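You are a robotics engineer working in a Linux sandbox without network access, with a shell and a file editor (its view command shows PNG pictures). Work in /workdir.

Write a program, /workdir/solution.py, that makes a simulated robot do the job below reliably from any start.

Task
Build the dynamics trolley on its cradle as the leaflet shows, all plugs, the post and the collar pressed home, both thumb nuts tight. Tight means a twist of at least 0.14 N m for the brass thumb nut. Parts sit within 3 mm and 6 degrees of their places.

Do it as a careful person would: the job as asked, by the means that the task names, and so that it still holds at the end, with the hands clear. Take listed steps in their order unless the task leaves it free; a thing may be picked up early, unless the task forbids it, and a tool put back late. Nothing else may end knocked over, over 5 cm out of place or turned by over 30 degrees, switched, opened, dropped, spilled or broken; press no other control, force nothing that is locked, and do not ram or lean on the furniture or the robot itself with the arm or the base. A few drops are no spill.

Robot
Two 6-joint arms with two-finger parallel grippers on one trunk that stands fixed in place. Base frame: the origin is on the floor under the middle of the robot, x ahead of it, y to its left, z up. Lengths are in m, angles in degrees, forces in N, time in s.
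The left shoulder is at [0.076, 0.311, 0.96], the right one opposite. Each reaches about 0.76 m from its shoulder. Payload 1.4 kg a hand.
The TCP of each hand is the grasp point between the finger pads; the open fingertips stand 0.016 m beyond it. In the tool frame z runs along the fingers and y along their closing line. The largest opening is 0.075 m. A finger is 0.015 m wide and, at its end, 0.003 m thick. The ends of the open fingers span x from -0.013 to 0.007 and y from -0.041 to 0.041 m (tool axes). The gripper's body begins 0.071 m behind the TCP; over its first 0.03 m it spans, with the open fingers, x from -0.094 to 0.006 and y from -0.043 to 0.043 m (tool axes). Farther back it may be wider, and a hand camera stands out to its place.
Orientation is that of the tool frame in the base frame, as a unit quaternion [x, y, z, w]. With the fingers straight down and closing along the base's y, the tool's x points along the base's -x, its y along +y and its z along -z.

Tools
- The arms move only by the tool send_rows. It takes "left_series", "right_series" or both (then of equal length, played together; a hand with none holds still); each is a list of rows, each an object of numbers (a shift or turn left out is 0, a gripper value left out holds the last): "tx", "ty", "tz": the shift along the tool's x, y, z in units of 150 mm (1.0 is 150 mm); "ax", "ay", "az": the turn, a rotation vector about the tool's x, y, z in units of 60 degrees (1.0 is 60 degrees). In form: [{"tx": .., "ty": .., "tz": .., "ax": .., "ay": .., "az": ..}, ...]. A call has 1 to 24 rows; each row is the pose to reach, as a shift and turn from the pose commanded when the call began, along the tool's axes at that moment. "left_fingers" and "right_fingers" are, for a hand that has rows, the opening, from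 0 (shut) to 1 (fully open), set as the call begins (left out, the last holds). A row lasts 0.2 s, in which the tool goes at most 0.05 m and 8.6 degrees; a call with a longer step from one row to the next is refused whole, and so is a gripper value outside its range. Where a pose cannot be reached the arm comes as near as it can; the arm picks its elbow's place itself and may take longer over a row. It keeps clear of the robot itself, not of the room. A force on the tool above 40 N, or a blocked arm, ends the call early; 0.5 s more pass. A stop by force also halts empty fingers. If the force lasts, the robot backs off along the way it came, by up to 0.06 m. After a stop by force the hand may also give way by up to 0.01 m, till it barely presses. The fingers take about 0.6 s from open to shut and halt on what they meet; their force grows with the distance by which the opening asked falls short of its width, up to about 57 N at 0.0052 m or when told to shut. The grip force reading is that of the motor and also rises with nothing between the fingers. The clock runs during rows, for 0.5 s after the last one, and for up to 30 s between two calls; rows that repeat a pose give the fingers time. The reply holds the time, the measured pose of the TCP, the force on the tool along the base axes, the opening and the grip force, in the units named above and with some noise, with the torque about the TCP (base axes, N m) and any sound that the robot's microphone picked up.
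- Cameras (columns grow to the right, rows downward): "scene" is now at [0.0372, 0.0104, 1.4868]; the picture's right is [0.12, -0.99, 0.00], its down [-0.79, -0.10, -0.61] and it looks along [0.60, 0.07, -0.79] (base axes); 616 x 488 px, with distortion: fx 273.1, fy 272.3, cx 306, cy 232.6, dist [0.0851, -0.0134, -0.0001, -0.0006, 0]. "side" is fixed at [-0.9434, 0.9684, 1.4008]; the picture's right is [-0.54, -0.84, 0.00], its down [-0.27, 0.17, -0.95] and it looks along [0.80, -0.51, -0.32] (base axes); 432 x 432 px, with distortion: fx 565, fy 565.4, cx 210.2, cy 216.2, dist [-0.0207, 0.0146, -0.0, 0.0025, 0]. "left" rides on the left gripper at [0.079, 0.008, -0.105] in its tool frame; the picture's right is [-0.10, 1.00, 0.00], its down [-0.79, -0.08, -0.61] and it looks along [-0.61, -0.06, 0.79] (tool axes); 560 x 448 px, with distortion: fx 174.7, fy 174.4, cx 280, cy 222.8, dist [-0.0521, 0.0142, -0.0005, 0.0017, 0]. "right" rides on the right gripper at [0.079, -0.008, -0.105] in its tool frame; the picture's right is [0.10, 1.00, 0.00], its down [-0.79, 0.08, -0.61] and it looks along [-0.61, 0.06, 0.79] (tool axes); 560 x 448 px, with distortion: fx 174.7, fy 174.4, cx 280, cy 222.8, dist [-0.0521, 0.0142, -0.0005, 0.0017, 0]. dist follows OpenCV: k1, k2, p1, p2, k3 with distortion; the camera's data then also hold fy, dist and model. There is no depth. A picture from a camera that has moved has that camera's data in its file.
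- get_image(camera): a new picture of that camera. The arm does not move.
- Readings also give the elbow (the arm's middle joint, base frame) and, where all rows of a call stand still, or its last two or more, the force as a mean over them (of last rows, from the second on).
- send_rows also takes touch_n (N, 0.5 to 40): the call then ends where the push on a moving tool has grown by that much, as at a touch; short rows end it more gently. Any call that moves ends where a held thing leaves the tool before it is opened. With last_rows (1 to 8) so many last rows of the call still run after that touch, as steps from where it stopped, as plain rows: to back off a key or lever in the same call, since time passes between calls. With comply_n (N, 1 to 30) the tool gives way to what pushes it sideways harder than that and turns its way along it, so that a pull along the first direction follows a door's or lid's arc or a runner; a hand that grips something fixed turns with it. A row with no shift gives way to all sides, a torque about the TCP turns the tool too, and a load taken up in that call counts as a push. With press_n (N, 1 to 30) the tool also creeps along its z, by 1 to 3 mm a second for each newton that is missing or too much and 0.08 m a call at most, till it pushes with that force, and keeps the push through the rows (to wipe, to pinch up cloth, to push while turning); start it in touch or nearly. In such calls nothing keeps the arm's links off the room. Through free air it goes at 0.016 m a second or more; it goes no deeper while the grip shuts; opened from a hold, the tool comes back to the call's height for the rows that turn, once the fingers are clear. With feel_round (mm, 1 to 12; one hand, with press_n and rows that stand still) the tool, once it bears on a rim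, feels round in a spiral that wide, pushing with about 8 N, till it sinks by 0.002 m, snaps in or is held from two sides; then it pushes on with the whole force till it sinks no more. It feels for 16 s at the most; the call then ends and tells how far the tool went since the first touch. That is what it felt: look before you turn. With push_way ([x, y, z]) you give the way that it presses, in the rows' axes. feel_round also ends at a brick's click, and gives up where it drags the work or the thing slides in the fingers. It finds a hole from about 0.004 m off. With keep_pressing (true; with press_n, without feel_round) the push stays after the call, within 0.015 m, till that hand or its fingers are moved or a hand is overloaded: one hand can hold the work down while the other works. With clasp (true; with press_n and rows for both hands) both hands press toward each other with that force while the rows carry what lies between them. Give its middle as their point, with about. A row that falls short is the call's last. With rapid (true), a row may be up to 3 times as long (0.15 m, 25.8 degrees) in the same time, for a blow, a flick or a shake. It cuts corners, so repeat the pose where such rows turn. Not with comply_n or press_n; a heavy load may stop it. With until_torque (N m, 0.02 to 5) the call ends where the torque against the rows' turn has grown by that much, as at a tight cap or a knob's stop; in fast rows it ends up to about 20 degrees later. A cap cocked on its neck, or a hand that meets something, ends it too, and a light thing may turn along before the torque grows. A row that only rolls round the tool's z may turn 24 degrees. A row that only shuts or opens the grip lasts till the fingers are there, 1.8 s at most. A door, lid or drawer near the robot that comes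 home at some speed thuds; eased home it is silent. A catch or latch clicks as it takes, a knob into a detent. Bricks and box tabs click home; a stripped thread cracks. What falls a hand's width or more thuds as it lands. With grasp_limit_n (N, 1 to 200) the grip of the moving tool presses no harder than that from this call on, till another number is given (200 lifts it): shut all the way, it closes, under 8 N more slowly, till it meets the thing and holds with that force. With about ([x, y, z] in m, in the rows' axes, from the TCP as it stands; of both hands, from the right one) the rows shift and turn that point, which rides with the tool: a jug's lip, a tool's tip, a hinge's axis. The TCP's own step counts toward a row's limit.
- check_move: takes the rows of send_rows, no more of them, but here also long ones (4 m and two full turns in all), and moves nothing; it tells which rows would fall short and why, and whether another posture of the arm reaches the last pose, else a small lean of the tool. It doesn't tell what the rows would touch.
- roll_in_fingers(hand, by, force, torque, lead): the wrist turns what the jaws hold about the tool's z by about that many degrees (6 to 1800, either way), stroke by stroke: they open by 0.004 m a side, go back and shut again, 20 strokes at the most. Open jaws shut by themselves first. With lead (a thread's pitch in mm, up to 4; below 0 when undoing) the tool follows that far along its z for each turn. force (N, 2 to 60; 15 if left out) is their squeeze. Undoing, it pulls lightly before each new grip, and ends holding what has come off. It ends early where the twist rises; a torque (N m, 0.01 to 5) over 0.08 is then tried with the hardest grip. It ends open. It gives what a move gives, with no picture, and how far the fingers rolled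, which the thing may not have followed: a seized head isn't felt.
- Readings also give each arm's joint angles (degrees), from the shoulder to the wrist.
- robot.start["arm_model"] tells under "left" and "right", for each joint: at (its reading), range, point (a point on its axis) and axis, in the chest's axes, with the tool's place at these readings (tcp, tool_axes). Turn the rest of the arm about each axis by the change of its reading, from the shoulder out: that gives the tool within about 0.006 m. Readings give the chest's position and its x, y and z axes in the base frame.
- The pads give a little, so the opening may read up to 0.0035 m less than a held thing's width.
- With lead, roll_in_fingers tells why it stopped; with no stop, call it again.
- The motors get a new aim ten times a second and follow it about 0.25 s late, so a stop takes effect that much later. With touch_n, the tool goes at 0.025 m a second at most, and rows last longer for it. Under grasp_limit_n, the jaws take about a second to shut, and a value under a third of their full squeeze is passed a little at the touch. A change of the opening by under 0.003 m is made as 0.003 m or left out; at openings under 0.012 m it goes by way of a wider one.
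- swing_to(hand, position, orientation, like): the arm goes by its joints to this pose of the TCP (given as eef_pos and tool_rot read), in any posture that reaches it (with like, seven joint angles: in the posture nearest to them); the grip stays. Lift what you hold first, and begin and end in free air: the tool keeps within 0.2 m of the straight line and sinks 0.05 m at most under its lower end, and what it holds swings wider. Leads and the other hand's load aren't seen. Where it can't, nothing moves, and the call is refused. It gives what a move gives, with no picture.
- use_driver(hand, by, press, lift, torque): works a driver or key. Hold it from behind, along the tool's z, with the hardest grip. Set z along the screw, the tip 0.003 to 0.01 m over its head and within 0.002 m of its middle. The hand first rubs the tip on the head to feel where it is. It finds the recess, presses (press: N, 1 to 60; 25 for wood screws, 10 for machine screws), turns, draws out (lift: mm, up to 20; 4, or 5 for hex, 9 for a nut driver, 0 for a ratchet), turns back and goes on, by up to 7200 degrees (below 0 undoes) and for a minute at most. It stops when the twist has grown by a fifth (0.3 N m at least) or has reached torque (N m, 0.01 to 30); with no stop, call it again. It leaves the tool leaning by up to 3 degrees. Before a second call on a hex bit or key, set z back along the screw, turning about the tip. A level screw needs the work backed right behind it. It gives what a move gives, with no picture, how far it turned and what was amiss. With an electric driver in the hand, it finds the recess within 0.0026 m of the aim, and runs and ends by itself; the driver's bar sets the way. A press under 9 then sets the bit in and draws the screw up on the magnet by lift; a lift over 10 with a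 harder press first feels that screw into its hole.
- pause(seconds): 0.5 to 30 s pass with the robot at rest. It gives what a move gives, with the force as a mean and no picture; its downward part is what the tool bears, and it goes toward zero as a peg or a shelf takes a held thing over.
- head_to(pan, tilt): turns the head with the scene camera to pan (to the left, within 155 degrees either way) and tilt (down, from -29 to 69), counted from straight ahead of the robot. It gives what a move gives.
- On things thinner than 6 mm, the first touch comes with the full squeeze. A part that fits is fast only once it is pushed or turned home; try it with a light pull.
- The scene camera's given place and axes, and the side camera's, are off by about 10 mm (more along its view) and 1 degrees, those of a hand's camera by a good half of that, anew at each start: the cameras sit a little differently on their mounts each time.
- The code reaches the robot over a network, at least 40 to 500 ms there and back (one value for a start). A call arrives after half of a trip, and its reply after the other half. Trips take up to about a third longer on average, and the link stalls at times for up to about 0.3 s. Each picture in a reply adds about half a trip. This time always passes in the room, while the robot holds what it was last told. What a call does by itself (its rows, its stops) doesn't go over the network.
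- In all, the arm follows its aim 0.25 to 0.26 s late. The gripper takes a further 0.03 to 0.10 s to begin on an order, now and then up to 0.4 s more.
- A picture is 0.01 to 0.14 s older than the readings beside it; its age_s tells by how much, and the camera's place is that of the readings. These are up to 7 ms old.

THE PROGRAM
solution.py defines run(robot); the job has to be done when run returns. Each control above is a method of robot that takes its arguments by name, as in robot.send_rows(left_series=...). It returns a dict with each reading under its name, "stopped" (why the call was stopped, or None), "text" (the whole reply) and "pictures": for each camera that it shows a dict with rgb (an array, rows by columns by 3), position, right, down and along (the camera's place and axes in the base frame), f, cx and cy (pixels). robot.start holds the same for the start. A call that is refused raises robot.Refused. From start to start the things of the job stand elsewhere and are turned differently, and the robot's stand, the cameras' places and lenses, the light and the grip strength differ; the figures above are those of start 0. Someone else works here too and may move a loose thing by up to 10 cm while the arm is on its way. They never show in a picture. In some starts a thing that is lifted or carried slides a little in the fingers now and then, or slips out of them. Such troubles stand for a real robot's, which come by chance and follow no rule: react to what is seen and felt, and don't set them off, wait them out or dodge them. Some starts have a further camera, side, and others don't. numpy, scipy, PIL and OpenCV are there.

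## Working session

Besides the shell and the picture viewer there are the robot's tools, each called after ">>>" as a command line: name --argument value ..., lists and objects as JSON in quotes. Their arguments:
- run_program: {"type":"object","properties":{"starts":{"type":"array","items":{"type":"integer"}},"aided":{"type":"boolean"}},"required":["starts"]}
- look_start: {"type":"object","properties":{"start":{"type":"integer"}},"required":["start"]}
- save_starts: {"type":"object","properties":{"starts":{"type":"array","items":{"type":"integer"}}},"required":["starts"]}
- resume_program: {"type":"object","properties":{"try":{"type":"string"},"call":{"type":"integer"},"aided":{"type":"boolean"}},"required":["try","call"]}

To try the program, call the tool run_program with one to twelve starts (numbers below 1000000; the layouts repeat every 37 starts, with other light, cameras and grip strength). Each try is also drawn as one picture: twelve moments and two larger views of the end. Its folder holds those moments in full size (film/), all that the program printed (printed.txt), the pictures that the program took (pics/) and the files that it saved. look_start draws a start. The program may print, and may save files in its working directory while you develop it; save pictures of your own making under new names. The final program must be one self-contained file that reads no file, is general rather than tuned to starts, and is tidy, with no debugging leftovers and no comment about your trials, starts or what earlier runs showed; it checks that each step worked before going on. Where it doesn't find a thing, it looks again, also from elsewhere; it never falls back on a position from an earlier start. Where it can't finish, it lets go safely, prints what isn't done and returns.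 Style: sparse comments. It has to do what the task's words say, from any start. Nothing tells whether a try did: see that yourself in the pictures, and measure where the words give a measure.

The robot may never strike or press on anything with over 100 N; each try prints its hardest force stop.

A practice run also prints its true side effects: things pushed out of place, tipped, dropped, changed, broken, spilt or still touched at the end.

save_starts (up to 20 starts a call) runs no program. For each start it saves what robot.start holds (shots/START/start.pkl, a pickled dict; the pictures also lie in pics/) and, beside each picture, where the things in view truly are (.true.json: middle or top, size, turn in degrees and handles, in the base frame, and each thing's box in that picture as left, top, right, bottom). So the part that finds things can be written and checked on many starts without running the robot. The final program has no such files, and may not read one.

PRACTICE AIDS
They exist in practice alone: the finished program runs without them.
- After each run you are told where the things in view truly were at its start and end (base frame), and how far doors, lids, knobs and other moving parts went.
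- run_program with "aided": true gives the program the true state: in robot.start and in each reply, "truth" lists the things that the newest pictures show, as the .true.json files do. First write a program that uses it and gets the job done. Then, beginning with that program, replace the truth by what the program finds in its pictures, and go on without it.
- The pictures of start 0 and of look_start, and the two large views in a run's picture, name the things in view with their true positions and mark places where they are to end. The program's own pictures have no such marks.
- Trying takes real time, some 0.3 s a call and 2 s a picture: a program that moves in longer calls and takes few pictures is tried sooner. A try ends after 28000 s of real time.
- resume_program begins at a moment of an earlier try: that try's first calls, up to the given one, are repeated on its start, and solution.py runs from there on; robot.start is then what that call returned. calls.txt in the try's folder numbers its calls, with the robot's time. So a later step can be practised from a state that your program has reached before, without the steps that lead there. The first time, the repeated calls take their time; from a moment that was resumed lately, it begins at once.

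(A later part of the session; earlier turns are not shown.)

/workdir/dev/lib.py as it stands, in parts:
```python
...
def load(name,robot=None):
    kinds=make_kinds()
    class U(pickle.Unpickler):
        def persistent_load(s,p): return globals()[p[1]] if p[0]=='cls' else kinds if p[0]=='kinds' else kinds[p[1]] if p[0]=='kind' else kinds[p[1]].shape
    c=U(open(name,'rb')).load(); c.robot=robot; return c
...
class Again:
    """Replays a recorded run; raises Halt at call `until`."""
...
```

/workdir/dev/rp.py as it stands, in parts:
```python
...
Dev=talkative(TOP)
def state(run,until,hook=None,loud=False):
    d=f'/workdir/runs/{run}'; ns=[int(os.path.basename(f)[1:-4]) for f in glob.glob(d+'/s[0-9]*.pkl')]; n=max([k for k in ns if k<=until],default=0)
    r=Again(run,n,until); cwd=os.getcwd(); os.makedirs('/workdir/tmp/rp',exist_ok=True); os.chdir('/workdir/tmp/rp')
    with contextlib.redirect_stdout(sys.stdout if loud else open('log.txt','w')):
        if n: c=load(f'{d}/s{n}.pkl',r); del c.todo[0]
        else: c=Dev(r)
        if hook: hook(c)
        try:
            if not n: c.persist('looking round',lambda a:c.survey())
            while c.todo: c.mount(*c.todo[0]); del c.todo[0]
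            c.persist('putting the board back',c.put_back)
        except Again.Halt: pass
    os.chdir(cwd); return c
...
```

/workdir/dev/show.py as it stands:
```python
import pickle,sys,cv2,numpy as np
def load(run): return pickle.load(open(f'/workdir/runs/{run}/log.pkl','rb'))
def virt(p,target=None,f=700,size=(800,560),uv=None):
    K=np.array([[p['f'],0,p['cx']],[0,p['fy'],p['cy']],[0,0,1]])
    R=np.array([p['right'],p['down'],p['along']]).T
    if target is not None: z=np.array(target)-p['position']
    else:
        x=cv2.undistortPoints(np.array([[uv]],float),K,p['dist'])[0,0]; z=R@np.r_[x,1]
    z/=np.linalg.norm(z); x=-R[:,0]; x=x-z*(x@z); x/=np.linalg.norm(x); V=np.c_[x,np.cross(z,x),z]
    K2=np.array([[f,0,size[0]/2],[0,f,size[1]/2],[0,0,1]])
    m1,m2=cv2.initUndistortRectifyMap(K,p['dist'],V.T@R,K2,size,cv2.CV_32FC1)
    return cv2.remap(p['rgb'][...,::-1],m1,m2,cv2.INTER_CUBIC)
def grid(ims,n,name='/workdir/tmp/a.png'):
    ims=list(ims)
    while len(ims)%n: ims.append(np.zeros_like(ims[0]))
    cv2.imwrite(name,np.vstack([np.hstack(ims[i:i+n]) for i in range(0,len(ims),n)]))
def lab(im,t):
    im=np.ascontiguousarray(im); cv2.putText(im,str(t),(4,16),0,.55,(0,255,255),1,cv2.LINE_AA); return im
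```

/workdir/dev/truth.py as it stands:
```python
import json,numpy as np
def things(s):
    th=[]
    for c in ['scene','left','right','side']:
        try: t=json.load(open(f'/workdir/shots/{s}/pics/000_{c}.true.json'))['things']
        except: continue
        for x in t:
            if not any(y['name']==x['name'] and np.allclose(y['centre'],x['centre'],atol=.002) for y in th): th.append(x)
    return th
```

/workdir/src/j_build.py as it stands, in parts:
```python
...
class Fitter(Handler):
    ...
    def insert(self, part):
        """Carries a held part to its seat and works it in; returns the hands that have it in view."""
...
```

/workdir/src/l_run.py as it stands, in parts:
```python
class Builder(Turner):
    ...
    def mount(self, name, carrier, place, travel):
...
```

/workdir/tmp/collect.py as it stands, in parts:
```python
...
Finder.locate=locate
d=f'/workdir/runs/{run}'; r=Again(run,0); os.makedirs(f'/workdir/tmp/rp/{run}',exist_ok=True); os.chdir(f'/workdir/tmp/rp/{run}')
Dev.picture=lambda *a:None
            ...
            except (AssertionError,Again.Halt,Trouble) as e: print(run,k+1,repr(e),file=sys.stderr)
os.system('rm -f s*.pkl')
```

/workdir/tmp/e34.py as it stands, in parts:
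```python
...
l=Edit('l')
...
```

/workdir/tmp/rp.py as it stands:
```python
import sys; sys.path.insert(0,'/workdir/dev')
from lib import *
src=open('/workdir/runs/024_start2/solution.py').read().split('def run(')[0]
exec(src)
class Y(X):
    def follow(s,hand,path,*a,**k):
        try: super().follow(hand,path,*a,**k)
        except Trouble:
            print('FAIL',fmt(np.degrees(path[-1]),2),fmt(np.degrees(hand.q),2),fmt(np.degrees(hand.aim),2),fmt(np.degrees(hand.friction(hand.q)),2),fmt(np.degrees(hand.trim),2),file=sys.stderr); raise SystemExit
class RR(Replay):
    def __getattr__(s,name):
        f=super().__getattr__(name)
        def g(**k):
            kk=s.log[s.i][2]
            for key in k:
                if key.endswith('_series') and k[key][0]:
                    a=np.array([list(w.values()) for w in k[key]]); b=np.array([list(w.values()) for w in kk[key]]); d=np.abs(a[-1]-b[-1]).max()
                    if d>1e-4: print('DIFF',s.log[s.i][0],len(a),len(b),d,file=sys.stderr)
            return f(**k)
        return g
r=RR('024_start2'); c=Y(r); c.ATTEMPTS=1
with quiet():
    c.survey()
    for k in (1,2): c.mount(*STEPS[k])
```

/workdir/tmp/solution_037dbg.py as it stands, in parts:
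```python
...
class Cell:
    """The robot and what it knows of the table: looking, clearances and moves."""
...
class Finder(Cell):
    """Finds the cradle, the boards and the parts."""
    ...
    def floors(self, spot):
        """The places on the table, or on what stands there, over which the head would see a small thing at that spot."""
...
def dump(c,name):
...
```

```bash
cd /workdir; grep -h -i "inspect" runs/03[3-7]_*/log.txt | head -80; for d in runs/03[3-7]_*; do n=$(grep -c -i inspect $d/log.txt); [ $n -gt 0 ] && echo $d $n; done; cat src/b_models.py
```

```text
#165 291s inspect keeper [548.0 226.0 758.0] True [552.1 220.2 749.5][12.2 -117.5 -123.1]
#263 450s inspect keeper [398.0 508.0 758.0] True [405.4 506.6 747.9][29.3 -111.0 -109.6]
#247 476s inspect keeper [434.0 172.0 758.0] True [434.2 165.9 748.2][-89.7 2.6 -4.0]
#488 693s inspect keeper [410.0 127.0 758.0] True [414.5 133.9 748.2][89.8 -3.8 -3.6]
#574 835s inspect tow eye [620.0 -383.0 758.0] True [589.2 -368.5 777.3][68.6 69.3 70.3]
#693 1012s inspect tow eye [416.0 -719.0 758.0] False [-0.0 -0.0 -1260.2][-0.0 0.0 0.0]
#697 1021s inspect tow eye [386.0 -647.0 758.0] False [-0.0 -0.0 -1260.2][-0.0 0.0 0.0]
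#701 1031s inspect tow eye [404.0 -689.0 758.0] False [-0.0 -0.0 -1260.2][-0.0 0.0 0.0]
#709 1053s inspect tow eye [407.0 715.0 758.0] False [-0.0 -0.0 -1260.2][-0.0 0.0 0.0]
#715 1072s inspect tow eye [668.0 46.0 758.0] False [-0.0 -0.0 -1260.3][-0.0 0.0 0.0]
#720 1088s inspect tow eye [671.0 -146.0 758.0] False [-0.0 -0.0 -1260.3][-0.0 0.0 0.0]
#728 1113s inspect tow eye [419.0 -695.0 758.0] False [-0.0 -0.0 -1260.3][-0.0 0.0 0.0]
#732 1124s inspect tow eye [407.0 -665.0 758.0] False [-0.0 -0.0 -1260.3][-0.0 0.0 0.0]
#739 1141s inspect tow eye [434.0 -734.0 758.0] False [-0.0 -0.0 -1260.4][-0.0 0.0 0.0]
#748 1161s inspect tow eye [419.0 -719.0 758.0] False [-0.0 -0.0 -1260.4][-0.0 0.0 0.0]
#752 1172s inspect tow eye [389.0 -644.0 758.0] False [-0.0 -0.0 -1260.4][-0.0 0.0 0.0]
#756 1182s inspect tow eye [407.0 -686.0 758.0] False [-0.0 -0.0 -1260.4][-0.0 0.0 0.0]
#765 1206s inspect tow eye [671.0 40.0 758.0] True [634.1 56.8 748.7][81.9 -0.1 159.6]
#779 1240s inspect tow eye [671.0 43.0 758.0] False [-0.0 -0.0 -1260.6][-0.0 0.0 0.0]
#784 1256s inspect tow eye [671.0 -140.0 758.0] True [635.3 -159.5 748.2][-79.3 -0.2 -161.4]
#800 1302s inspect tow eye [674.0 -143.0 758.0] False [-0.0 -0.0 -1260.6][-0.0 0.0 0.0]
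#805 1316s inspect tow eye [422.0 -716.0 758.0] False [-0.0 -0.0 -1260.5][-0.0 0.0 0.0]
#811 1332s inspect tow eye [671.0 37.0 758.0] False [-0.0 -0.0 -1260.5][-0.0 0.0 0.0]
#820 1359s inspect tow eye [617.0 -173.0 758.0] False [-0.0 -0.0 -1260.6][-0.0 0.0 0.0]
#827 1376s inspect tow eye [422.0 -698.0 758.0] False [-0.0 -0.0 -1260.6][-0.0 0.0 0.0]
#834 1393s inspect tow eye [431.0 -734.0 758.0] False [-0.0 -0.0 -1260.6][-0.0 0.0 0.0]
#844 1416s inspect tow eye [671.0 -146.0 758.0] False [-0.0 -0.0 -1260.7][-0.0 0.0 0.0]
#850 1435s inspect tow eye [671.0 37.0 758.0] False [-0.0 -0.0 -1260.7][-0.0 0.0 0.0]
#855 1449s inspect tow eye [617.0 -176.0 758.0] False [-0.0 -0.0 -1260.7][-0.0 0.0 0.0]
#866 1475s inspect tow eye [422.0 -692.0 758.0] False [-0.0 -0.0 -1260.7][-0.0 0.0 0.0]
#873 1492s inspect tow eye [434.0 -728.0 758.0] False [-0.0 -0.0 -1260.7][-0.0 0.0 0.0]
#883 1516s inspect tow eye [671.0 -140.0 758.0] True [634.3 -152.4 748.4][79.3 1.0 160.7]
#755 979s inspect keeper [371.0 202.0 758.0] True [379.7 200.7 748.0][55.9 -88.0 -88.4]
#1956 3014s inspect collar [512.0 628.0 758.0] False [0.0 -0.0 -1260.6][-0.0 -0.0 -0.0]
#1961 3029s inspect collar [542.0 628.0 758.0] False [0.0 0.0 -1260.6][0.0 -0.0 -0.0]
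#1966 3041s inspect collar [428.0 601.0 758.0] False [0.0 0.0 -1260.6][0.0 -0.0 -0.0]
#1973 3057s inspect collar [518.0 -464.0 758.0] True [509.5 -455.9 761.4][-0.1 -0.1 43.7]
#218 444s inspect keeper [473.0 265.0 758.0] True [472.2 273.2 748.0][85.8 23.4 23.0]
#301 470s inspect keeper [581.0 118.0 758.0] True [581.2 121.8 747.9][88.4 24.0 25.2]
#133 256s inspect ballast [536.0 544.0 758.0] True [509.0 508.9 776.3][29.1 -111.8 -109.8]
#189 362s inspect keeper [320.0 448.0 758.0] True [314.5 452.1 747.4][62.4 76.3 75.9]
#283 519s inspect keeper [380.0 295.0 758.0] True [381.9 304.1 749.0][91.6 5.9 5.4]
#263 452s inspect keeper [251.0 178.0 758.0] True [244.5 180.4 748.1][75.3 53.3 55.8]
#534 917s inspect nut [311.0 -320.0 758.0] True [307.8 -315.7 762.6][0.5 0.5 38.4]
#164 296s inspect keeper [287.0 379.0 758.0] True [297.9 384.0 747.3][67.9 -72.3 -66.0]
#272 465s inspect keeper [404.0 574.0 758.0] True [409.0 572.2 747.5][7.1 -125.6 -124.1]
#360 534s inspect keeper [308.0 337.0 758.0] True [315.8 336.8 747.9][38.4 -100.0 -104.6]
#169 314s inspect keeper [254.0 235.0 758.0] True [251.0 232.3 747.3][50.8 94.9 92.3]
#246 443s inspect keeper [344.0 229.0 758.0] True [349.0 223.7 748.7][12.7 -112.3 -125.9]
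#213 364s inspect ballast [524.0 427.0 758.0] False [0.0 -0.0 -1260.2][-0.0 -0.0 -0.0]
#217 376s inspect ballast [524.0 397.0 758.0] False [0.0 -0.0 -1260.2][-0.0 -0.0 -0.0]
#221 388s inspect ballast [263.0 703.0 758.0] True [250.4 710.5 755.2][69.3 -69.1 -69.6]
#247 442s inspect ballast [263.0 706.0 758.0] True [258.3 712.2 753.3][63.4 -64.1 -73.8]
#330 626s inspect ballast [266.0 706.0 758.0] True [254.5 716.0 754.7][69.2 -69.1 -69.8]
#207 332s inspect keeper [332.0 229.0 758.0] True [328.1 234.9 749.0][88.5 21.6 22.4]
#199 344s inspect keeper [347.0 166.0 758.0] True [350.7 160.0 749.2][1.1 -122.5 -126.8]
#338 473s inspect keeper [311.0 478.0 758.0] True [318.1 483.3 747.6][62.6 -71.7 -72.2]
#226 371s inspect keeper [344.0 256.0 758.0] True [345.8 249.1 748.2][-89.2 -11.6 11.9]
#368 674s inspect buffer [581.0 -293.0 758.0] True [565.3 -283.3 770.2][14.7 17.4 -82.6]
#284 414s inspect keeper [335.0 352.0 758.0] True [343.2 353.2 747.8][72.0 -67.6 -67.0]
runs/033_start117 2
runs/033_start120 1
runs/033_start126 29
runs/033_start132 5
runs/033_start141 1
runs/033_start144 1
runs/036_start148 3
runs/036_start149 2
runs/036_start151 2
runs/036_start153 1
runs/036_start155 2
runs/037_start188 5
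runs/037_start197 1
runs/037_start203 1
runs/037_start205 1
runs/037_start208 1
runs/037_start216 1
runs/037_start219 1
GREY, WOOD, PLATE, BROWN = (140, 140, 129), (164, 129, 86), (60, 60, 60), (112, 76, 46)
BLUE, WHITE, RED, GREEN = (33, 58, 106), (212, 208, 202), (168, 45, 36), (50, 107, 62)
YELLOW, BRASS, BLACK, IRON = (185, 146, 40), (145, 113, 45), (40, 39, 41), (66, 65, 70)
STEEL, ALLOY, FINGER, WALL = (160, 157, 155), (150, 148, 152), (66, 63, 62), (220, 215, 210)
BOTH = (-1, 1)
TABLE = 740.0


def pins(*places):
    return [rod(2, p, span, 2, (124, 123, 121), tip, shade=0.12) for p in places for span, tip in (((-7, 0), 2), ((-7, -10), 0.7))]


def room_shapes(x, y):
    """The table top and what stands around it, for a cradle at x, y."""
    top = box((x - 243, x + 555), (y - 733, y + 800), (-30, 0), GREY, drawn=False)
    others = [box((-400, 163), 420, (600, 885), (70, 68, 70), drawn=False),
              box((-500, 2500), 2500, (-10, 0), (80, 80, 82), drawn=False),
              box((x + 560, x + 570), 2500, (0, 2500), WALL, drawn=False),
              box((-500, 1300), (y - 745, y - 733), (0, 2500), WALL, drawn=False),
              box((-500, 1300), (2000, 2010), (0, 2500), WALL, drawn=False),
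              Solid([(x + d, y + s * 270, TABLE + z) for d, z in ((165, 0), (330, 0), (230, 260), (330, 260)) for s in BOTH],
                    (215, 208, 195), drawn=False),
              box((x + 25, x + 285), (y + 495, y + 780), (TABLE, TABLE + 50), None)]
    return Shape(top), Shape(*others)


def cradle_shape():
    solids = [box(147.7, 58.5, (0, 15.5), PLATE), box(130, 24.6, (15.5, 35.1), BROWN)]
    for s in BOTH:
        solids.append(box((s * 130.5, s * 138.7), 24.6, (15.5, 39.2), BROWN))
        solids += [box((s * 37.5, s * 52.6), (t * 29.5, t * 36.5), (15.5, 39.2), BROWN) for t in BOTH]
    return Shape(*solids)


def chassis_shape():
    solids = [box(130, 29, (35.1, 38.8), BLUE)]
    for s, end, shade in ((-1, WHITE, (85, 82, 76)), (1, RED, (75, 12, 12))):
        solids += [box((s * 110, s * 130), 29, (38.8, 50.7), end), box(84.6, (s * 24.1, s * 29), (38.8, 50.7), BLUE),
                   rod(2, (s * 52, 0), (38.8, 65), 8, BLUE), rod(2, (s * 52, 0), (65, 82.7), 3, STEEL),
                   box((s * 31, s * 33.3), 17.8, (38.8, 47), BLUE, drawn=False)]
        for t in BOTH:
            x, wall = s * 88 + t * 12.5, (t * 24.1, t * 29)
            solids += [box((x - 7.2, x + 7.2), 8.6, (38.8, 49.2), BLUE), hole(x, 0, 49.2, 2.7, (8, 13, 26)),
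                       hole(s * 120, t * 9, 50.7, 2.7, shade), box((s * 91.4, s * 110), wall, (38.8, 50.7), BLUE),
                       box((s * 84.6, s * 91.4), wall, (38.8, 43.7), (185, 182, 176)),
                       box((s * 13, s * 31), (t * 15.6, t * 17.8), (38.8, 47), BLUE, drawn=False)]
    return Shape(*solids)


@functools.lru_cache(64)
def hand_shape(hand, opening):
    """The gripper in its tool frame, with its camera and wrist."""
    levels = [(16, 5.8, -4.7, -0.25, 2.4), (6, 6.2, -15.6, -0.05, 3.9), (-4, 5, -23.7, 0.2, 6.5),
              (-16, 6.5, -35.4, 1.1, 8.6), (-30, 6, -47, 1.7, 15), (-50, 6.5, -80, 2, 28)]
    side = 7.8 if hand == 'left' else -7.8
    solids = [box((-94, 7), 44, (-102, -57), None), rod(2, (-44, 0), (-205, -102), 33, None),
              box((-12, 74), (side - 5, side + 5), (-120, -109), None),
              box((73, 100), (side - 13, side + 13), (-129, -106), None)]
    for s in BOTH:
        rings = [[(x, s * (opening / 2 + y), z) for x, y in ((front, face), (front, out), (back, face), (back, 0.4 * face + 0.6 * out))]
                 for z, front, back, face, out in levels]
        solids += [Solid(rings[k] + rings[k + 1], FINGER, drawn=k < 4) for k in range(5)]
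        solids.append(box((-92, 7), (s * (opening / 2 + 2), s * (opening / 2 + 29)), (-70, -50), None))
    return Shape(*solids)


@functools.lru_cache(None)
def hand_skin(hand, fine):
    """Points on the shut gripper, and the side to which each goes as it opens."""
    shape = hand_shape(hand, 20)
    frame, fingers = Shape(*shape.solids[:4]), Shape(*shape.solids[4:])
    if fine:
        tips, rest = fingers.skin(2.5), fingers.skin(6)
        points = [frame.skin(11), tips[tips[:, 2] > -6], rest[rest[:, 2] <= -6]]
    else:
        corners = np.unique(fingers.corners, axis=0)
        points = [Shape(shape.solids[0], shape.solids[3]).corners, corners[np.isin(corners[:, 2], (16, 6, -16, -50))]]
    side = np.r_[np.zeros(len(points[0])), np.sign(np.vstack(points[1:])[:, 1])][:, None] * EY
    return np.vstack(points) - 10 * side, side


def hand_points(hand, opening, fine=True):
    points, side = hand_skin(hand, fine)
    return points + side * np.asarray(opening)[..., None, None] / 2


class Kind:
    """A sort of part. holds: (pose, half sizes, axes along which the fingers may close).

    turns: how many turns about z leave it unchanged. weight is in N. shows: the least score that it has in a picture.
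    corner: the slopes along x and y with which it is lowered. poke: the opening of fingers that press on its top.
    falls: the height over its seat from which it slides home by itself. play: how far off its seat it still goes in.
    row: half the span of a plug's pins along x and y. spared: further room that the fingers keep out of.
    """

    def __init__(self, solids, holds, turns, pressed=False, play=0.6, weight=0.15, flips=False, shows=0.25,
                 corner=(0, 0), poke=0, falls=2, thin=False, row=np.inf, spared=()):
        self.shape, self.bulk = Shape(*solids), Shape(*solids, *spared)
        self.holds, self.pressed, self.play, self.weight, self.falls = holds, pressed, play, weight, falls
        self.round, self.flips, self.shows, self.thin, self.row = turns > 2, flips, shows, thin, row
        self.same = np.array([turn(EZ, 360 * k / turns) @ turn(EX, 180 * f) for f in range(1 + flips) for k in range(turns)])
        self.colour, self.corner, self.poke = solids[0].colour, np.r_[corner, 0], poke

    def rocked(self, x, y):
        """The turn that takes the corner on those sides down."""
        return step(np.r_[0, 0, 0, np.cross(EZ, self.corner * (x, y, 0))])

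    def grips(self):
        return make_grips(self)


def disc(radius, height, bore, colour, shade, **kw):
    solids = [rod(2, (0, 0), (0, height), radius, colour), hole(0, 0, height, bore, shade)]
    return Kind(solids, [(at(z=height / 2), (0, radius, height / 2), 'y')], 24, **kw)


def make_kinds():
    plug = pins((0, -9), (0, 9))
    block = [(at(0, y, 8.8), (8.7, 7.7, 8.8), 'x') for y in (-8, 8)] + [(at(z=8.8), (8.7, 15.7, 8.8), 'xy')]
    wheels = [rod(2, (0, 0), (-36.5, 36.5), 2.4, (135, 130, 128))]
    for s in BOTH:
        wheels += [rod(2, (0, 0), (s * 36.5, s * 43.8), 23, BLACK), rod(2, (0, 0), (s * 36.4, s * 43.9), 19.8, (190, 183, 172)),
                   rod(2, (0, 0), (s * 31, s * 36.5), 5, (180, 173, 162), drawn=False)]
    deck = [box(105, 27, (0, 6.2), ALLOY), rod(2, (0, 0), (6.2, 13.8), 12.8, BLACK), hole(0, 0, 13.8, 4, (12, 12, 12)),
            box((-100, -80), 20, (6.2, 11), GREEN)]
    for s in BOTH:
        deck += [hole(s * 52, 0, 6.2, 3.3, (60, 55, 52)), hole(-90, s * 9, 11, 2.5, (18, 50, 25))]
    boss = [(turn(EZ, yaw) @ at(z=10), (12.8, 0, 3.8), 'x') for yaw in range(-60, 61, 15)]
    ring = rod(2, (-18, 0), (7.9, 10.1), 8, None)
    return {
        'wheel set': Kind(wheels, [(at(z=16.5), (0, 2.4, 8), 'y'), (at(z=40.1), (0, 23, 3.6), 'y'),
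                                   (at(15, 0, 40.1), (7, 10, 3.7), 'z')], 24, weight=0.4, flips=True),
        'ballast': Kind([box(30, 15, (0, 20), IRON)], [(at(z=10), (30, 15, 10), 'xy')], 2, weight=2.6, corner=(0.05, 0.1)),
        'keeper': Kind([box(19.8, 8.6, (0, 14), YELLOW)] + pins((-12.5, 0), (12.5, 0)),
                       [(at(z=7), (19.8, 8.6, 7), 'xyz'), (at(11, 0, 7), (8.8, 8.6, 7), 'y')], 2, True, 0.75, row=(12.5, 0)),
        'tow eye': Kind([box(8.7, 15.7, (0, 17.6), WHITE, shade=0.3), ring] + plug, block, 1, True, 0.75, row=(0, 9),
                        spared=[rod(2, (-18, 0), (7, 11), 8.8, None)]),
        'buffer': Kind([box(8.7, 15.7, (0, 17.6), RED), rod(0, (0, 9), (8.7, 18), 3.8, STEEL),
                        rod(0, (0, 9), (18, 27.3), 7.8, BLACK)] + plug, block, 1, True, 0.75, row=(0, 9)),
        'deck': Kind(deck, [(at(z=3.1), (15, 27, 3.1), 'y'), *boss], 1, weight=1.5),
        'nut': Kind([rod(2, (0, 0), (4, 14), 10.8, BRASS), rod(2, (0, 0), (0, 4), 7, BRASS), hole(0, 0, 14, 3.2, (45, 30, 10))],
                    [(at(z=9), (0, 10.5, 5), 'y')], 24),
        'post': Kind([rod(2, (0, 0), span, radius, (128, 124, 122), shiny=True) for span, radius in (((0, 46), 5.6), ((-13, 0), 3.8))],
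                     [(at(z=30), (0, 5.6, 15), 'y')], 24, True, shows=-1),
        'brass mass': disc(24, 7, 6.5, BRASS, (110, 85, 55), weight=1, falls=10),
        'red mass': disc(24, 11, 6.5, RED, (80, 25, 20), weight=1, falls=10),
        'clip': Kind([box(9.6, 13.8, (0, 15.4), GREEN), box(14.8, 7, (12, 31.8), GREEN)] + plug,
                     [(at(z=23), (14.8, 7, 8.8), 'xy'), (at(z=7.5), (9.6, 13.8, 7.5), 'xy')], 2, True, 0.75, row=(0, 9)),
        'collar': disc(12, 14, 6.4, (52, 51, 54), (20, 18, 17), pressed=True, poke=15),
        'card': Kind([box(45, 1, (0, 25.8), BLACK)] + [box((s * 20.2, s * 45), 1, (25.8, 55), BLACK) for s in BOTH],
                     [(at(32.6, 0, 42), (12.4, 1, 13), 'y'), (at(z=19), (18, 1, 6.8), 'y')], 2, falls=8, thin=True),
        'stand': Kind([rod(2, (0, 0), span, radius, WOOD, drawn=False) for span, radius in (((0, 10), 12), ((10, 16), 4.7))],
                      [(at(z=5), (0, 12, 5), 'y')], 24, shows=-1),
    }


ON_ITS_WHEELS = turn(EX, 90)
BOARD = box(125, 140, (0, 22), WOOD)
BOARDS = [
    ([box((s * 60, s * 85), (76, 124), (22, 32), WOOD, drawn=False) for s in BOTH]
     + [hole(83 + s * 12.5, y, 22, 3.3, (55, 38, 20)) for s in BOTH for y in (-105, -45)],
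     [('deck', at(0, 100, 32)), ('ballast', at(-60, 35, 22)), ('wheel set', at(-76, -75, 45) @ ON_ITS_WHEELS),
      ('wheel set', at(2, -75, 45) @ ON_ITS_WHEELS), ('keeper', at(83, -45, 22)), ('keeper', at(83, -105, 22))]),
    ([box(30, (110 + s * 1.5, 110 + s * 9), (22, 34), (160, 120, 78)) for s in BOTH],
     [('card', at(0, 110, 22)), ('clip', at(-85, 45, 22)), ('tow eye', at(-5, 45, 22)), ('buffer', at(65, 45, 22)),
      ('brass mass', at(-80, -25, 32)), ('brass mass', at(0, -25, 32)), ('red mass', at(80, -25, 32)),
      ('nut', at(-85, -100, 22)), ('nut', at(-20, -100, 22)), ('collar', at(35, -100, 22)), ('post', at(85, -100, 22))]),
]
# The leaflet's steps: the part, what carries it, its place there, and its way from the first touch to that place.
STEPS = [
    ('wheel set', 'chassis', at(88, 0, 46.2) @ ON_ITS_WHEELS, 8), ('wheel set', 'chassis', at(-88, 0, 46.2) @ ON_ITS_WHEELS, 8),
    ('ballast', 'chassis', at(0, 0, 38.8), 8),
    ('keeper', 'chassis', at(88, 0, 49.2), 10), ('keeper', 'chassis', at(-88, 0, 49.2), 10),
    ('tow eye', 'chassis', at(-120, 0, 50.7), 10), ('buffer', 'chassis', at(120, 0, 50.7), 10),
    ('deck', 'chassis', at(0, 0, 65), 17.7),
    ('nut', 'chassis', at(-52, 0, 77), 5.8), ('nut', 'chassis', at(52, 0, 77), 5.8),
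    ('post', 'deck', at(0, 0, 13.8), 13),
    ('brass mass', 'deck', at(0, 0, 13.8), 46), ('brass mass', 'deck', at(0, 0, 20.8), 39), ('red mass', 'deck', at(0, 0, 27.8), 32),
    ('clip', 'deck', at(-90, 0, 11), 10), ('collar', 'deck', at(0, 0, 38.8), 21),
    ('card', 'clip', at(0, 0, 15.4), 16.4),
]
```

```bash
cd /workdir; cat tmp/pl_lib.py; sed -n 1,260p dev/lib.py; ls -d tmp/src_0*; nproc; free -g
```

```text
import sys; sys.path.insert(0,'/workdir/dev')
from rp import *
def get(f):
    c=load(f); c.robot=type('R',(),dict(n=0,t=0,truth=None,last_truth=None))()
    for h in c.hands: h.picture.rgb=h.picture.rgb.astype(np.float32)
    k,es,trust,fn,caller=c._args
    for b in c.parts: b.shape=b.kind.shape
    c.look=lambda *a:None; c.picture=lambda *a:None; c.say=lambda *a:None
    return c,c.parts[k],[c.hands[e] for e in es],trust,caller
FILES=sorted(glob.glob('/workdir/tmp/plugs/*.pkl'))
@functools.lru_cache(None)
def variant(name,pin=None,pshade=0,white=None,wshade=.3):
    import copy
    sol=[copy.copy(s) for s in make_kinds()[name].shape.solids]
    if pin:
        for s in sol[-4:]: s.colour,s.shade=(pin,pin-1,pin-3),pshade
    if name=='tow eye':
        if white: sol[0].colour=tuple(np.array(WHITE)*white/212)
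        sol[0].shade=wshade
    return Shape(*sol)
def tips(part): return apply(part.local,np.array([[m[0],m[1],-10] for m in part.shape.centres[-4::2]]))
def slip(part,x,z,a):
    m=apply(part.local,part.shape.centres[0]); part.local=at(x,0,z)@at(*m)@turn(EY,a)@at(*-m)@part.local
def show(e,part,t,half=32,S=6):
    its=[]
    for m in part.shape.centres[-4::2]: its+=[(circle(part.pose,m[0],m[1],z,r),(0,0,255)) for z,r in ((-10,.5),(-7,2))]
    if part.name=='tow eye': its+=[(circle(part.pose,-18,0,9,7),(0,255,255))]
    its+=[(apply(part.pose,part.shape.points[part.shape.owner==0][::4]),(0,255,0))]
    try: return lab(wire(e,its,part.pose[:3,3],half,S),t)
    except Exception: return np.zeros((2*half*S,2*half*S,3),np.uint8)
import sys,os,pickle,time,glob,traceback,json
sys.path.insert(0,'/workdir/dev')
for _f in sorted(glob.glob(os.environ.get('SRC','/workdir/src')+'/*.py')): exec(compile(open(_f).read(),_f,'exec'))
np.set_printoptions(precision=2,suppress=True,linewidth=170)
from show import grid,lab
from truth import things
def overlay(pic,cam,bodies,wanted,scale=3,box=None,flip=True):
    im=cv2.resize(np.clip(pic.rgb[...,::-1],0,255).astype(np.uint8),None,fx=scale,fy=scale,interpolation=cv2.INTER_CUBIC)
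    o=Outline(pic,cam,[(b.shape,b.pose) for b in bodies],[bodies.index(b) for b in wanted],3)
    if len(o.uv):
        for (u,v),m in zip((o.uv+.5)*scale-.5,o.match()): cv2.circle(im,(int(u*16),int(v*16)),13,(0,255,0) if m>.3 else (255,0,255),-1,cv2.LINE_AA,4)
    if box: im=im[box[1]*scale:box[3]*scale,box[0]*scale:box[2]*scale]
    return cv2.rotate(im,cv2.ROTATE_180) if flip else im
class Rec:
    """Records all calls."""
    def __init__(s,robot,n=0): pickle.dump(robot.start,open("start.pkl","wb")); s.robot=robot; s.start=robot.start; s.Refused=robot.Refused; s.log=[]; s.n=n; s.t=0; s.truth=s.last_truth=None
    def __getattr__(s,name):
        if name.startswith('__'): raise AttributeError(name)
        def f(**k):
            r=getattr(s.robot,name)(**k); s.n+=1; s.t=r.get('time_s',s.t)
            with open('calls.pkl','ab') as fh: pickle.dump((s.n,name,k,{a:b for a,b in r.items() if a!='pictures'}),fh)
            if r.get('pictures'):
                os.makedirs('raw',exist_ok=True); pickle.dump(r,open(f'raw/{s.n:04d}.pkl','wb'))
            if 'truth' in r: s.last_truth=r['truth']
            if 'truth' in r and name=='get_image': s.truth=r['truth']
            return r
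        return f
    def save(s): pickle.dump(s.start,open('start.pkl','wb'))
def calls(d):
    out={}
    with open(d+'/calls.pkl','rb') as f, contextlib.suppress(EOFError):
        while 1: n,*r=pickle.load(f); out[n]=r
    return out
class Replay:
    Refused=RuntimeError
    def __init__(s,run): s.start,s.log=pickle.load(open(glob.glob(f'/workdir/runs/{run}/log.pkl')[0],'rb')); s.i=0; s.n=0; s.t=0; s.truth=s.last_truth=None
    def __getattr__(s,name):
        if name.startswith('__'): raise AttributeError(name)
        def f(**k):
            n,nm,kk,r=s.log[s.i]; assert nm==name,(n,nm,name); s.i+=1; s.n=n; s.t=r.get('time_s',s.t)
            if 'truth' in r: s.last_truth=r['truth']
            if 'truth' in r and name=='get_image': s.truth=r['truth']
            return r
        return f
def dump(c,name):
    r=c.robot; c.robot=None
    try:
        class P(pickle.Pickler):
            def persistent_id(s,o):
                for k,v in c.kinds.items():
                    if o is v: return ('kind',k)
                    if o is v.shape: return ('shape',k)
                if o is c.kinds: return ('kinds',0)
                if isinstance(o,type) and globals().get(o.__name__) is o: return ('cls',o.__name__)
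        for h in c.hands: h.picture._tones={}
        P(open(name,'wb')).dump(c)
    finally: c.robot=r
def load(name,robot=None):
    kinds=make_kinds()
    class U(pickle.Unpickler):
        def persistent_load(s,p): return globals()[p[1]] if p[0]=='cls' else kinds if p[0]=='kinds' else kinds[p[1]] if p[0]=='kind' else kinds[p[1]].shape
    c=U(open(name,'rb')).load(); c.robot=robot; return c
def fmt(v,n=1): return '['+' '.join(f'{x:.{n}f}' for x in np.ravel(v))+']'
def six(d): return fmt(d[:3])+fmt(np.degrees(d[3:]))
NAMES={'wheel set':'wheel set','ballast block':'ballast','trolley deck':'deck','brass mass':'brass mass','red mass':'red mass','timing card':'card','axle keeper':'keeper','brass thumb nut':'nut','mass post':'post','grip collar':'collar','card clip':'clip','red buffer':'buffer','tow hitch':'tow eye'}
def talkative(base):
    class Dev(base):
        def say(s,*a): print(f'#{s.robot.n} {s.robot.t:.0f}s',*a,flush=True)
        def call(s,control,**k):
            r=super().call(control,**k)
            extra=[l for l in r['text'].split('\n') if l.strip() and not l.startswith(('time_s','left_','right_','chest','head')) and 'joints allow' not in l]
            extra=[l for l in extra if not l.startswith('stops so far')]
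            if extra: s.say('   TEXT',' | '.join(extra)[:400],fmt(max((h.force for h in s.hands),key=norm)))
            return r
        def look(s,hand,*wanted):
            sc=super().look(hand,*wanted); s.compare()
            if wanted:
                p=s.current if s.current in wanted else None; first=wanted[0]
                if p or not (s.current and s.holder(s.current)): s.say(f'  look {hand.name[0]}',first.name,f'{sc.get(first,9):.2f}',*([p.name,f'{sc.get(p,9):.2f}'] if p else []))
                s.picture(hand,p or s.current or first,wanted)
            return sc
        def true(s,part,ref=None):
            ts=[t for t in s.robot.last_truth or [] if NAMES.get(t['name'])==part.name]
            if not ts: return 'T?'
            t=min(ts,key=lambda t:norm(np.array(t['centre'])*1000-part.middle))
            return 'T'+fmt(np.array(t['centre'])*1000-(part.middle if ref is None else ref))+f"/{t['tilt']}"
        def state(s,part):
            o=s.offset(part); h=s.holder(part)
            return fmt(o[0])+f'{o[1]:.0f} '+s.true(part,apply(part.carrier.pose@part.place,part.shape.centre))+(' F'+fmt(h.force,0) if h else '')
        def locate(s,part,eyes,*a):
            before=part.local.copy(); t=time.time(); r=super().locate(part,eyes,*a)
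            if getattr(s,'mute',0): s.say('    scan',f'{r:.2f}',s.true(part)); return r
            s.say('  locate',''.join(e.name[0] for e in eyes),f'{r:.2f}','moved',six(unstep(inv(before)@part.local)),s.true(part),f'{time.time()-t:.0f}s' if time.time()-t>4 else '')
            for e in eyes: s.picture(e,part,list(dict.fromkeys(s.family(s.cradle)+[part])),e.pn)
            return r
        def take_picture(s,hand):
            r=super().take_picture(hand)
            if hand: hand.pn=s.robot.n
            return r
        def sink(s,part,h):
            if h<part.travel: s.say('  ready',s.state(part))
            super().sink(part,h); s.say('  sunk',s.state(part))
        def has_entered(s,part):
            r=super().has_entered(part); s.say('ENTER',part.name,r,s.state(part),'lean',round(np.degrees(np.arccos(np.clip(-s.holder(part).pose[2,2],-1,1))))); return r
        def sweep(s,part,*a):
            n=s.robot.n; super().sweep(part,*a)
            if s.robot.n>n: s.say('  swept',s.robot.n-n,s.state(part))
        def zigzag(s,part,*a):
            n=s.robot.n; super().zigzag(part,*a); s.say('  zigzag',s.robot.n-n,s.state(part))
        def gauge(s,part):
            r=super().gauge(part); s.say('  gauge',f'{r:.1f}',s.state(part)); return r
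        def lower_home(s,part):
            r=super().lower_home(part); s.say('HOME',part.name,r,s.state(part)); return r
        def push(s,hand,force,point):
            super().push(hand,force,point)
            if norm(force)>8: s.say('  press',fmt(force,0),s.state(s.current),fmt(hand.force,0))
        def press_home(s,part):
            r=super().press_home(part); s.say('HOME',part.name,part.snapped,s.state(part)); return r
        def review(s,part,eyes):
            r=super().review(part,eyes); s.say('REVIEW',part.name,f'{r:.2f}',s.state(part)); return r
        def poke(s,part,*a):
            s.say('POKE',part.name); return super().poke(part,*a)
        def follow(s,hand,path,*a,**k):
            try: super().follow(hand,path,*a,**k)
            except Trouble: s.say('FOLLOW',fmt(np.degrees(path[-1])),fmt(np.degrees(hand.q-path[-1]))); raise
        def persist(s,what,action):
            def act(attempt):
                try: return action(attempt)
                except Exception as e:
                    s.say('TROUBLE',type(e).__name__,e,'<'.join(f.name+str(f.lineno) for f in traceback.extract_tb(e.__traceback__)[::-1] if 'lib.py' not in f.filename)); raise
            return super().persist(what,act)
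        def mount(s,name,*a):
            super().mount(name,*a); s.say('DONE',len(STEPS)-len(s.todo),name,f'cpu {time.process_time():.0f}')
            try: dump(s,f's{s.robot.n}.pkl')
            except Exception as e: s.say('no dump',repr(e))
        def draw_out(s,part):
            if part.forced: s.say('DRAW OUT',part.name)
            super().draw_out(part)
        def compare(s):
            told=s.__dict__.setdefault('_told',{})
            for t in s.robot.truth or []:
                ps=[p for p in s.parts if p.name==NAMES.get(t['name'])]
                if ps and all(p.found for p in ps) and s.robot.n>14:
                    d=min((np.array(t['centre'])*1000-apply(p.pose,p.shape.centre) for p in ps),key=norm)
                    if norm(d)>9 and norm(told.get(t['name'],0)-d)>6: s.say('  TRUTH',t['name'],fmt(d,0),t['centre'],t['yaw'],t['tilt']); told[t['name']]=d
        def settle(s,hand,*a,**k):
            n=s.robot.n; r=super().settle(hand,*a,**k)
            if r>1: s.say(f'  settle {r:.2f} in',s.robot.n-n)
            return r
        def picture(s,hand,p,wanted,n=None):
            n=n or s.robot.n
            os.makedirs('ov',exist_ok=True)
            uv=hand.picture.project(apply(inv(hand.camera.pose),apply(p.pose,p.shape.centre)))
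            u,v=np.clip(uv,(90,70),hand.picture.size-(90,70)).astype(int)
            try: cv2.imwrite(f'ov/{n:04d}.jpg',lab(overlay(hand.picture,hand.camera.pose,s.bodies(),list(wanted),3,(u-90,v-70,u+90,v+70)),f'{n} {hand.name[0]} {p.name}'))
            except Exception as e: print(e)
        def twists(s,*a):
            out=[]
            try:
                for t in super().twists(*a): out.append(t); yield t
            finally: s.say('  twists',fmt(out,2),a[1].turned,f'{a[0].opening:.1f}')
        def strokes(s,*a):
            h,g=super().strokes(*a); s.say('STROKES',h.name,len(g),round(np.degrees(np.arccos(np.clip(-g[0,2,2],-1,1))))); return h,g
        def close_on(s,part,grip,*a):
            try: super().close_on(part,grip,*a)
            finally: s.say('  closed',f'{grip.hand.opening:.1f}/{grip.width:.1f}',six(unstep(inv(part.pose@grip.pose)@grip.hand.pose)))
        def plan(s,part,*a):
            t=time.time(); r=super().plan(part,*a); s.focus=part
            lean=lambda T:round(np.degrees(np.arccos(np.clip(-T[2,2],-1,1))))
            s.say('PLAN',part.name,f'{r[0]:.1f}',[(g.hand.name[0],round(float(g.width)),lean(part.pose@g.pose)) for g in r[1] or []],f'{time.time()-t:.0f}s'); return r
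        def rel(s,a,b):
            ts={NAMES.get(t['name']):t for t in s.robot.last_truth or []}
            if a not in ts or b not in ts: return 'R?'
            return 'R'+fmt((np.array(ts[a]['centre'])-ts[b]['centre'])*1000)+f" tilt {ts[a]['tilt']} yaw {ts[a]['yaw']}/{ts[b]['yaw']}"
        def shift_board(s,way,whim):
            b=s.knob.parent; before=b.pose; s.say('SHIFT',fmt(way,0))
            super().shift_board(way,whim); s.say('SHIFTED',six(unstep(inv(before)@b.pose)),'off',six(unstep(inv(s.cradle.pose@b.place)@b.pose)))
        def examine(s,card):
            before=card.local.copy(); s.mute=True
            try: super().examine(card)
            finally: s.mute=False
            s.say('EXAMINE moved',six(unstep(inv(before)@card.local)),s.true(card),'tilt',round(np.degrees(np.arccos(card.pose[2,2]))),f'{s.showing(card,s.hands):.2f}')
            for e in s.hands: s.picture(e,card,[card]+s.hands,e.pn)
        def centre(s,card,eyes):
            s.say('CENTRE',s.state(card),s.rel('card','clip')); super().centre(card,eyes); s.say('CENTRED',s.state(card),s.rel('card','clip'))
        def confirm(s,part,*a):
            try: super().confirm(part,*a)
            finally:
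                if part.name=='card': s.say('CARD',s.state(part),s.rel('card','clip'))
        def mind_pins(s,part,views):
            before=part.local.copy(); super().mind_pins(part,views); s.say('  pins',part.name,'flipped' if angle(before,part.local)>90 else 'kept')
        def square_up(s,part):
            before=part.pose; super().square_up(part); s.say('  square',six(unstep(inv(before)@part.pose)))
        def inspect(s,part,spot):
            r=super().inspect(part,spot); s.say('inspect',part.name,fmt(spot),r,six(unstep(part.pose))); return r
    Dev.__qualname__=Dev.__name__='Dev'; globals()['Dev']=Dev
    return Dev
def sheet(run,ns,cols=3):
    d=glob.glob(f'/workdir/runs/{run}*')[0]
    fs=[f for f in sorted(glob.glob(d+'/ov/*.jpg')) if int(f[-8:-4]) in ns]
    grid([cv2.imread(f) for f in fs],cols)
import contextlib
TOP=globals().get('Builder') or Turner
def refresh(c):
    c.cradle.shape=cradle_shape(); c.chassis.shape=chassis_shape(); c.table.shape,c.room.shape=room_shapes(*c.cradle.pose[:2,3])
    for b,(extras,_) in zip(c.boards,BOARDS): b.shape=Shape(BOARD,*extras)
@contextlib.contextmanager
def quiet():
    with open('log.txt','w') as f, contextlib.redirect_stdout(f): yield
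    print(''.join(open('log.txt').readlines()[-1:])[:200])
def zoom(run,ns,cols=3,crop=(120,90,420,330),s=1):
    d=glob.glob(f'/workdir/runs/{run}*')[0]; ims=[]
    for n in ns:
        im=cv2.imread(f'{d}/ov/{n:04d}.jpg')[crop[1]:crop[3],crop[0]:crop[2]]; ims.append(lab(cv2.resize(im,None,fx=s,fy=s,interpolation=cv2.INTER_AREA if s<1 else cv2.INTER_CUBIC),n))
    grid(ims,cols)
class Again:
    """Replays a recorded run; raises Halt at call `until`."""
    Refused=type('Refused',(Exception,),{})
    class Halt(BaseException): pass
    def __init__(s,run,n=0,until=10**9):
        s.d=glob.glob(f'/workdir/runs/{run}')[0]; s.log=calls(s.d); s.n=n; s.t=0; s.until=until; s.truth=s.last_truth=None
        s.start=pickle.load(open(s.d+'/start.pkl','rb')) if os.path.exists(s.d+'/start.pkl') else None
    def __getattr__(s,name):
        if name.startswith('__'): raise AttributeError(name)
        def f(**k):
            if s.n>=s.until or s.n+1 not in s.log: raise s.Halt
            s.n+=1; nm,kk,r=s.log[s.n]; assert nm==name,(s.n,nm,name)
            if name=='get_image': r=pickle.load(open(f'{s.d}/raw/{s.n:04d}.pkl','rb'))
            s.t=r.get('time_s',s.t)
            if 'truth' in r: s.last_truth=r['truth']
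            if 'truth' in r and name=='get_image': s.truth=r['truth']
            return r
        return f
tmp/src_023
tmp/src_024
tmp/src_025
tmp/src_027
tmp/src_028
tmp/src_031
tmp/src_033
tmp/src_036
tmp/src_037
2
               total        used        free      shared  buff/cache   available
Mem:               3           0           3           0           0           3
Swap:              0           0           0
```

```bash
cd /workdir/tmp; cat > coll2.py <<'EOF'
"""coll2.py RUN: dumps the state at the last look of each inspect"""
import sys; sys.path.insert(0,'/workdir/dev')
from rp import *
run=sys.argv[1]
ins=Finder.inspect; lk=Cell.look
def inspect(s,part,spot):
    s._ins=(s.parts.index(part),spot,s.floors(spot)); s._views=[]
    try: return ins(s,part,spot)
    finally: s._ins=None
def look(s,hand,*w):
    r=lk(s,hand,*w)
    if getattr(s,'_ins',None):
        s._views.append((hand.picture,hand.camera.pose)); s._hand=s.hands.index(hand)
        if len(s._views)==2:
            for p,_ in s._views: p._tones={}
            dump(s,f'/workdir/tmp/insp/{run}_{s.robot.n:04d}.pkl')
    return r
Finder.inspect=inspect; Cell.look=look
d=f'/workdir/runs/{run}'; os.makedirs(f'/workdir/tmp/rp/{run}',exist_ok=True); os.chdir(f'/workdir/tmp/rp/{run}')
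Dev.picture=lambda *a:None
ns=sorted(int(os.path.basename(f)[1:-4]) for f in glob.glob(d+'/s[0-9]*.pkl'))
at_=[int(l.split()[0][1:]) for l in open(d+'/log.txt') if ' inspect ' in l]
todo={}
for a in at_: todo[max(n for n in ns if n<a)]=a
with contextlib.redirect_stdout(open('log.txt','w')):
    for n,last in todo.items():
        c=load(f'{d}/s{n}.pkl',Again(run,n,last+1)); del c.todo[0]
        try: c.mount(*c.todo[0])
        except Again.Halt: pass
        except (AssertionError,Trouble) as e: print(run,n,repr(e),file=sys.stderr)
os.system('rm -f s*.pkl')
EOF
export OMP_NUM_THREADS=1 OPENBLAS_NUM_THREADS=1
ls ../runs/033_start126/s*.pkl
( for r in 037_start188 037_start197 037_start203 037_start205 037_start208 037_start216 037_start219; do SRC=/workdir/tmp/src_037 python3 coll2.py $r; done; for r in 036_start148 036_start149 036_start151 036_start153 036_start155; do SRC=/workdir/tmp/src_036 python3 coll2.py $r; done ) > c1.log 2>&1 &
( for r in 033_start126 033_start132 033_start117 033_start120 033_start141 033_start144; do SRC=/workdir/tmp/src_033 python3 coll2.py $r; done ) > c2.log 2>&1 &
wait; cat c1.log c2.log; ls insp | wc -l; ls insp
```

```text
../runs/033_start126/s149.pkl
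../runs/033_start126/s18.pkl
../runs/033_start126/s225.pkl
../runs/033_start126/s268.pkl
../runs/033_start126/s481.pkl
../runs/033_start126/s544.pkl
../runs/033_start126/start.pkl
Traceback (most recent call last):
  File "/workdir/tmp/coll2.py", line 28, in <module>
    try: c.mount(*c.todo[0])
         ~~~~~~~^^^^^^^^^^^^
  File "/workdir/dev/lib.py", line 133, in mount
    super().mount(name,*a); s.say('DONE',len(STEPS)-len(s.todo),name,f'cpu {time.process_time():.0f}')
    ~~~~~~~~~~~~~^^^^^^^^^
  File "/workdir/tmp/src_033/l_run.py", line 112, in mount
    part = self.current = min((p for p in self.parts if p.name == name and not p.seated), key=lambda p: not p.found)
                          ~~~^^^^^^^^^^^^^^^^^^^^^^^^^^^^^^^^^^^^^^^^^^^^^^^^^^^^^^^^^^^^^^^^^^^^^^^^^^^^^^^^^^^^^^^
ValueError: min() iterable argument is empty
Traceback (most recent call last):
  File "/workdir/tmp/coll2.py", line 28, in <module>
    try: c.mount(*c.todo[0])
         ~~~~~~~^^^^^^^^^^^^
  File "/workdir/dev/lib.py", line 133, in mount
    super().mount(name,*a); s.say('DONE',len(STEPS)-len(s.todo),name,f'cpu {time.process_time():.0f}')
    ~~~~~~~~~~~~~^^^^^^^^^
  File "/workdir/tmp/src_033/l_run.py", line 112, in mount
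    part = self.current = min((p for p in self.parts if p.name == name and not p.seated), key=lambda p: not p.found)
                          ~~~^^^^^^^^^^^^^^^^^^^^^^^^^^^^^^^^^^^^^^^^^^^^^^^^^^^^^^^^^^^^^^^^^^^^^^^^^^^^^^^^^^^^^^^
ValueError: min() iterable argument is empty
Traceback (most recent call last):
  File "/workdir/tmp/coll2.py", line 28, in <module>
    try: c.mount(*c.todo[0])
         ~~~~~~~^^^^^^^^^^^^
  File "/workdir/dev/lib.py", line 133, in mount
    super().mount(name,*a); s.say('DONE',len(STEPS)-len(s.todo),name,f'cpu {time.process_time():.0f}')
    ~~~~~~~~~~~~~^^^^^^^^^
  File "/workdir/tmp/src_033/l_run.py", line 112, in mount
    part = self.current = min((p for p in self.parts if p.name == name and not p.seated), key=lambda p: not p.found)
                          ~~~^^^^^^^^^^^^^^^^^^^^^^^^^^^^^^^^^^^^^^^^^^^^^^^^^^^^^^^^^^^^^^^^^^^^^^^^^^^^^^^^^^^^^^^
ValueError: min() iterable argument is empty
Traceback (most recent call last):
  File "/workdir/tmp/coll2.py", line 28, in <module>
    try: c.mount(*c.todo[0])
         ~~~~~~~^^^^^^^^^^^^
  File "/workdir/dev/lib.py", line 133, in mount
    super().mount(name,*a); s.say('DONE',len(STEPS)-len(s.todo),name,f'cpu {time.process_time():.0f}')
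    ~~~~~~~~~~~~~^^^^^^^^^
  File "/workdir/tmp/src_033/l_run.py", line 112, in mount
    part = self.current = min((p for p in self.parts if p.name == name and not p.seated), key=lambda p: not p.found)
                          ~~~^^^^^^^^^^^^^^^^^^^^^^^^^^^^^^^^^^^^^^^^^^^^^^^^^^^^^^^^^^^^^^^^^^^^^^^^^^^^^^^^^^^^^^^
ValueError: min() iterable argument is empty
Traceback (most recent call last):
  File "/workdir/tmp/coll2.py", line 28, in <module>
    try: c.mount(*c.todo[0])
         ~~~~~~~^^^^^^^^^^^^
  File "/workdir/dev/lib.py", line 133, in mount
    super().mount(name,*a); s.say('DONE',len(STEPS)-len(s.todo),name,f'cpu {time.process_time():.0f}')
    ~~~~~~~~~~~~~^^^^^^^^^
  File "/workdir/tmp/src_033/l_run.py", line 112, in mount
    part = self.current = min((p for p in self.parts if p.name == name and not p.seated), key=lambda p: not p.found)
                          ~~~^^^^^^^^^^^^^^^^^^^^^^^^^^^^^^^^^^^^^^^^^^^^^^^^^^^^^^^^^^^^^^^^^^^^^^^^^^^^^^^^^^^^^^^
ValueError: min() iterable argument is empty
Traceback (most recent call last):
  File "/workdir/tmp/coll2.py", line 28, in <module>
    try: c.mount(*c.todo[0])
         ~~~~~~~^^^^^^^^^^^^
  File "/workdir/dev/lib.py", line 133, in mount
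    super().mount(name,*a); s.say('DONE',len(STEPS)-len(s.todo),name,f'cpu {time.process_time():.0f}')
    ~~~~~~~~~~~~~^^^^^^^^^
  File "/workdir/tmp/src_033/l_run.py", line 112, in mount
    part = self.current = min((p for p in self.parts if p.name == name and not p.seated), key=lambda p: not p.found)
                          ~~~^^^^^^^^^^^^^^^^^^^^^^^^^^^^^^^^^^^^^^^^^^^^^^^^^^^^^^^^^^^^^^^^^^^^^^^^^^^^^^^^^^^^^^^
ValueError: min() iterable argument is empty
21
036_start148_0133.pkl
036_start148_0189.pkl
036_start148_0283.pkl
036_start149_0263.pkl
036_start149_0534.pkl
036_start151_0164.pkl
036_start151_0272.pkl
036_start153_0360.pkl
036_start155_0169.pkl
036_start155_0246.pkl
037_start188_0213.pkl
037_start188_0217.pkl
037_start188_0221.pkl
037_start188_0247.pkl
037_start188_0330.pkl
037_start197_0207.pkl
037_start203_0199.pkl
037_start205_0338.pkl
037_start208_0226.pkl
037_start216_0368.pkl
037_start219_0284.pkl
```

```bash
cd /workdir/tmp; sed -i 's/; del c.todo\[0\]$/; c.todo=list(STEPS[sum(p.seated for p in c.parts):])/' coll2.py; export OMP_NUM_THREADS=1 OPENBLAS_NUM_THREADS=1
( for r in 033_start126 ; do SRC=/workdir/tmp/src_033 python3 coll2.py $r; done ) > c1.log 2>&1 &
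( for r in 033_start132 033_start117 033_start120 033_start141 033_start144; do SRC=/workdir/tmp/src_033 python3 coll2.py $r; done ) > c2.log 2>&1 &
wait; tail -5 c1.log c2.log; ls insp | wc -l; ls insp | head -50; du -sh insp
```

```text
60
033_start117_0165.pkl
033_start117_0263.pkl
033_start120_0247.pkl
033_start126_0488.pkl
033_start126_0574.pkl
033_start126_0693.pkl
033_start126_0697.pkl
033_start126_0701.pkl
033_start126_0709.pkl
033_start126_0715.pkl
033_start126_0720.pkl
033_start126_0728.pkl
033_start126_0732.pkl
033_start126_0739.pkl
033_start126_0748.pkl
033_start126_0752.pkl
033_start126_0756.pkl
033_start126_0765.pkl
033_start126_0779.pkl
033_start126_0784.pkl
033_start126_0800.pkl
033_start126_0805.pkl
033_start126_0811.pkl
033_start126_0820.pkl
033_start126_0827.pkl
033_start126_0834.pkl
033_start126_0844.pkl
033_start126_0850.pkl
033_start126_0855.pkl
033_start126_0866.pkl
033_start126_0873.pkl
033_start126_0883.pkl
033_start132_0755.pkl
033_start132_1956.pkl
033_start132_1961.pkl
033_start132_1966.pkl
033_start132_1973.pkl
033_start141_0218.pkl
033_start144_0301.pkl
036_start148_0133.pkl
036_start148_0189.pkl
036_start148_0283.pkl
036_start149_0263.pkl
036_start149_0534.pkl
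036_start151_0164.pkl
036_start151_0272.pkl
036_start153_0360.pkl
036_start155_0169.pkl
036_start155_0246.pkl
037_start188_0213.pkl
699M	insptail: option used in invalid context -- 5
```

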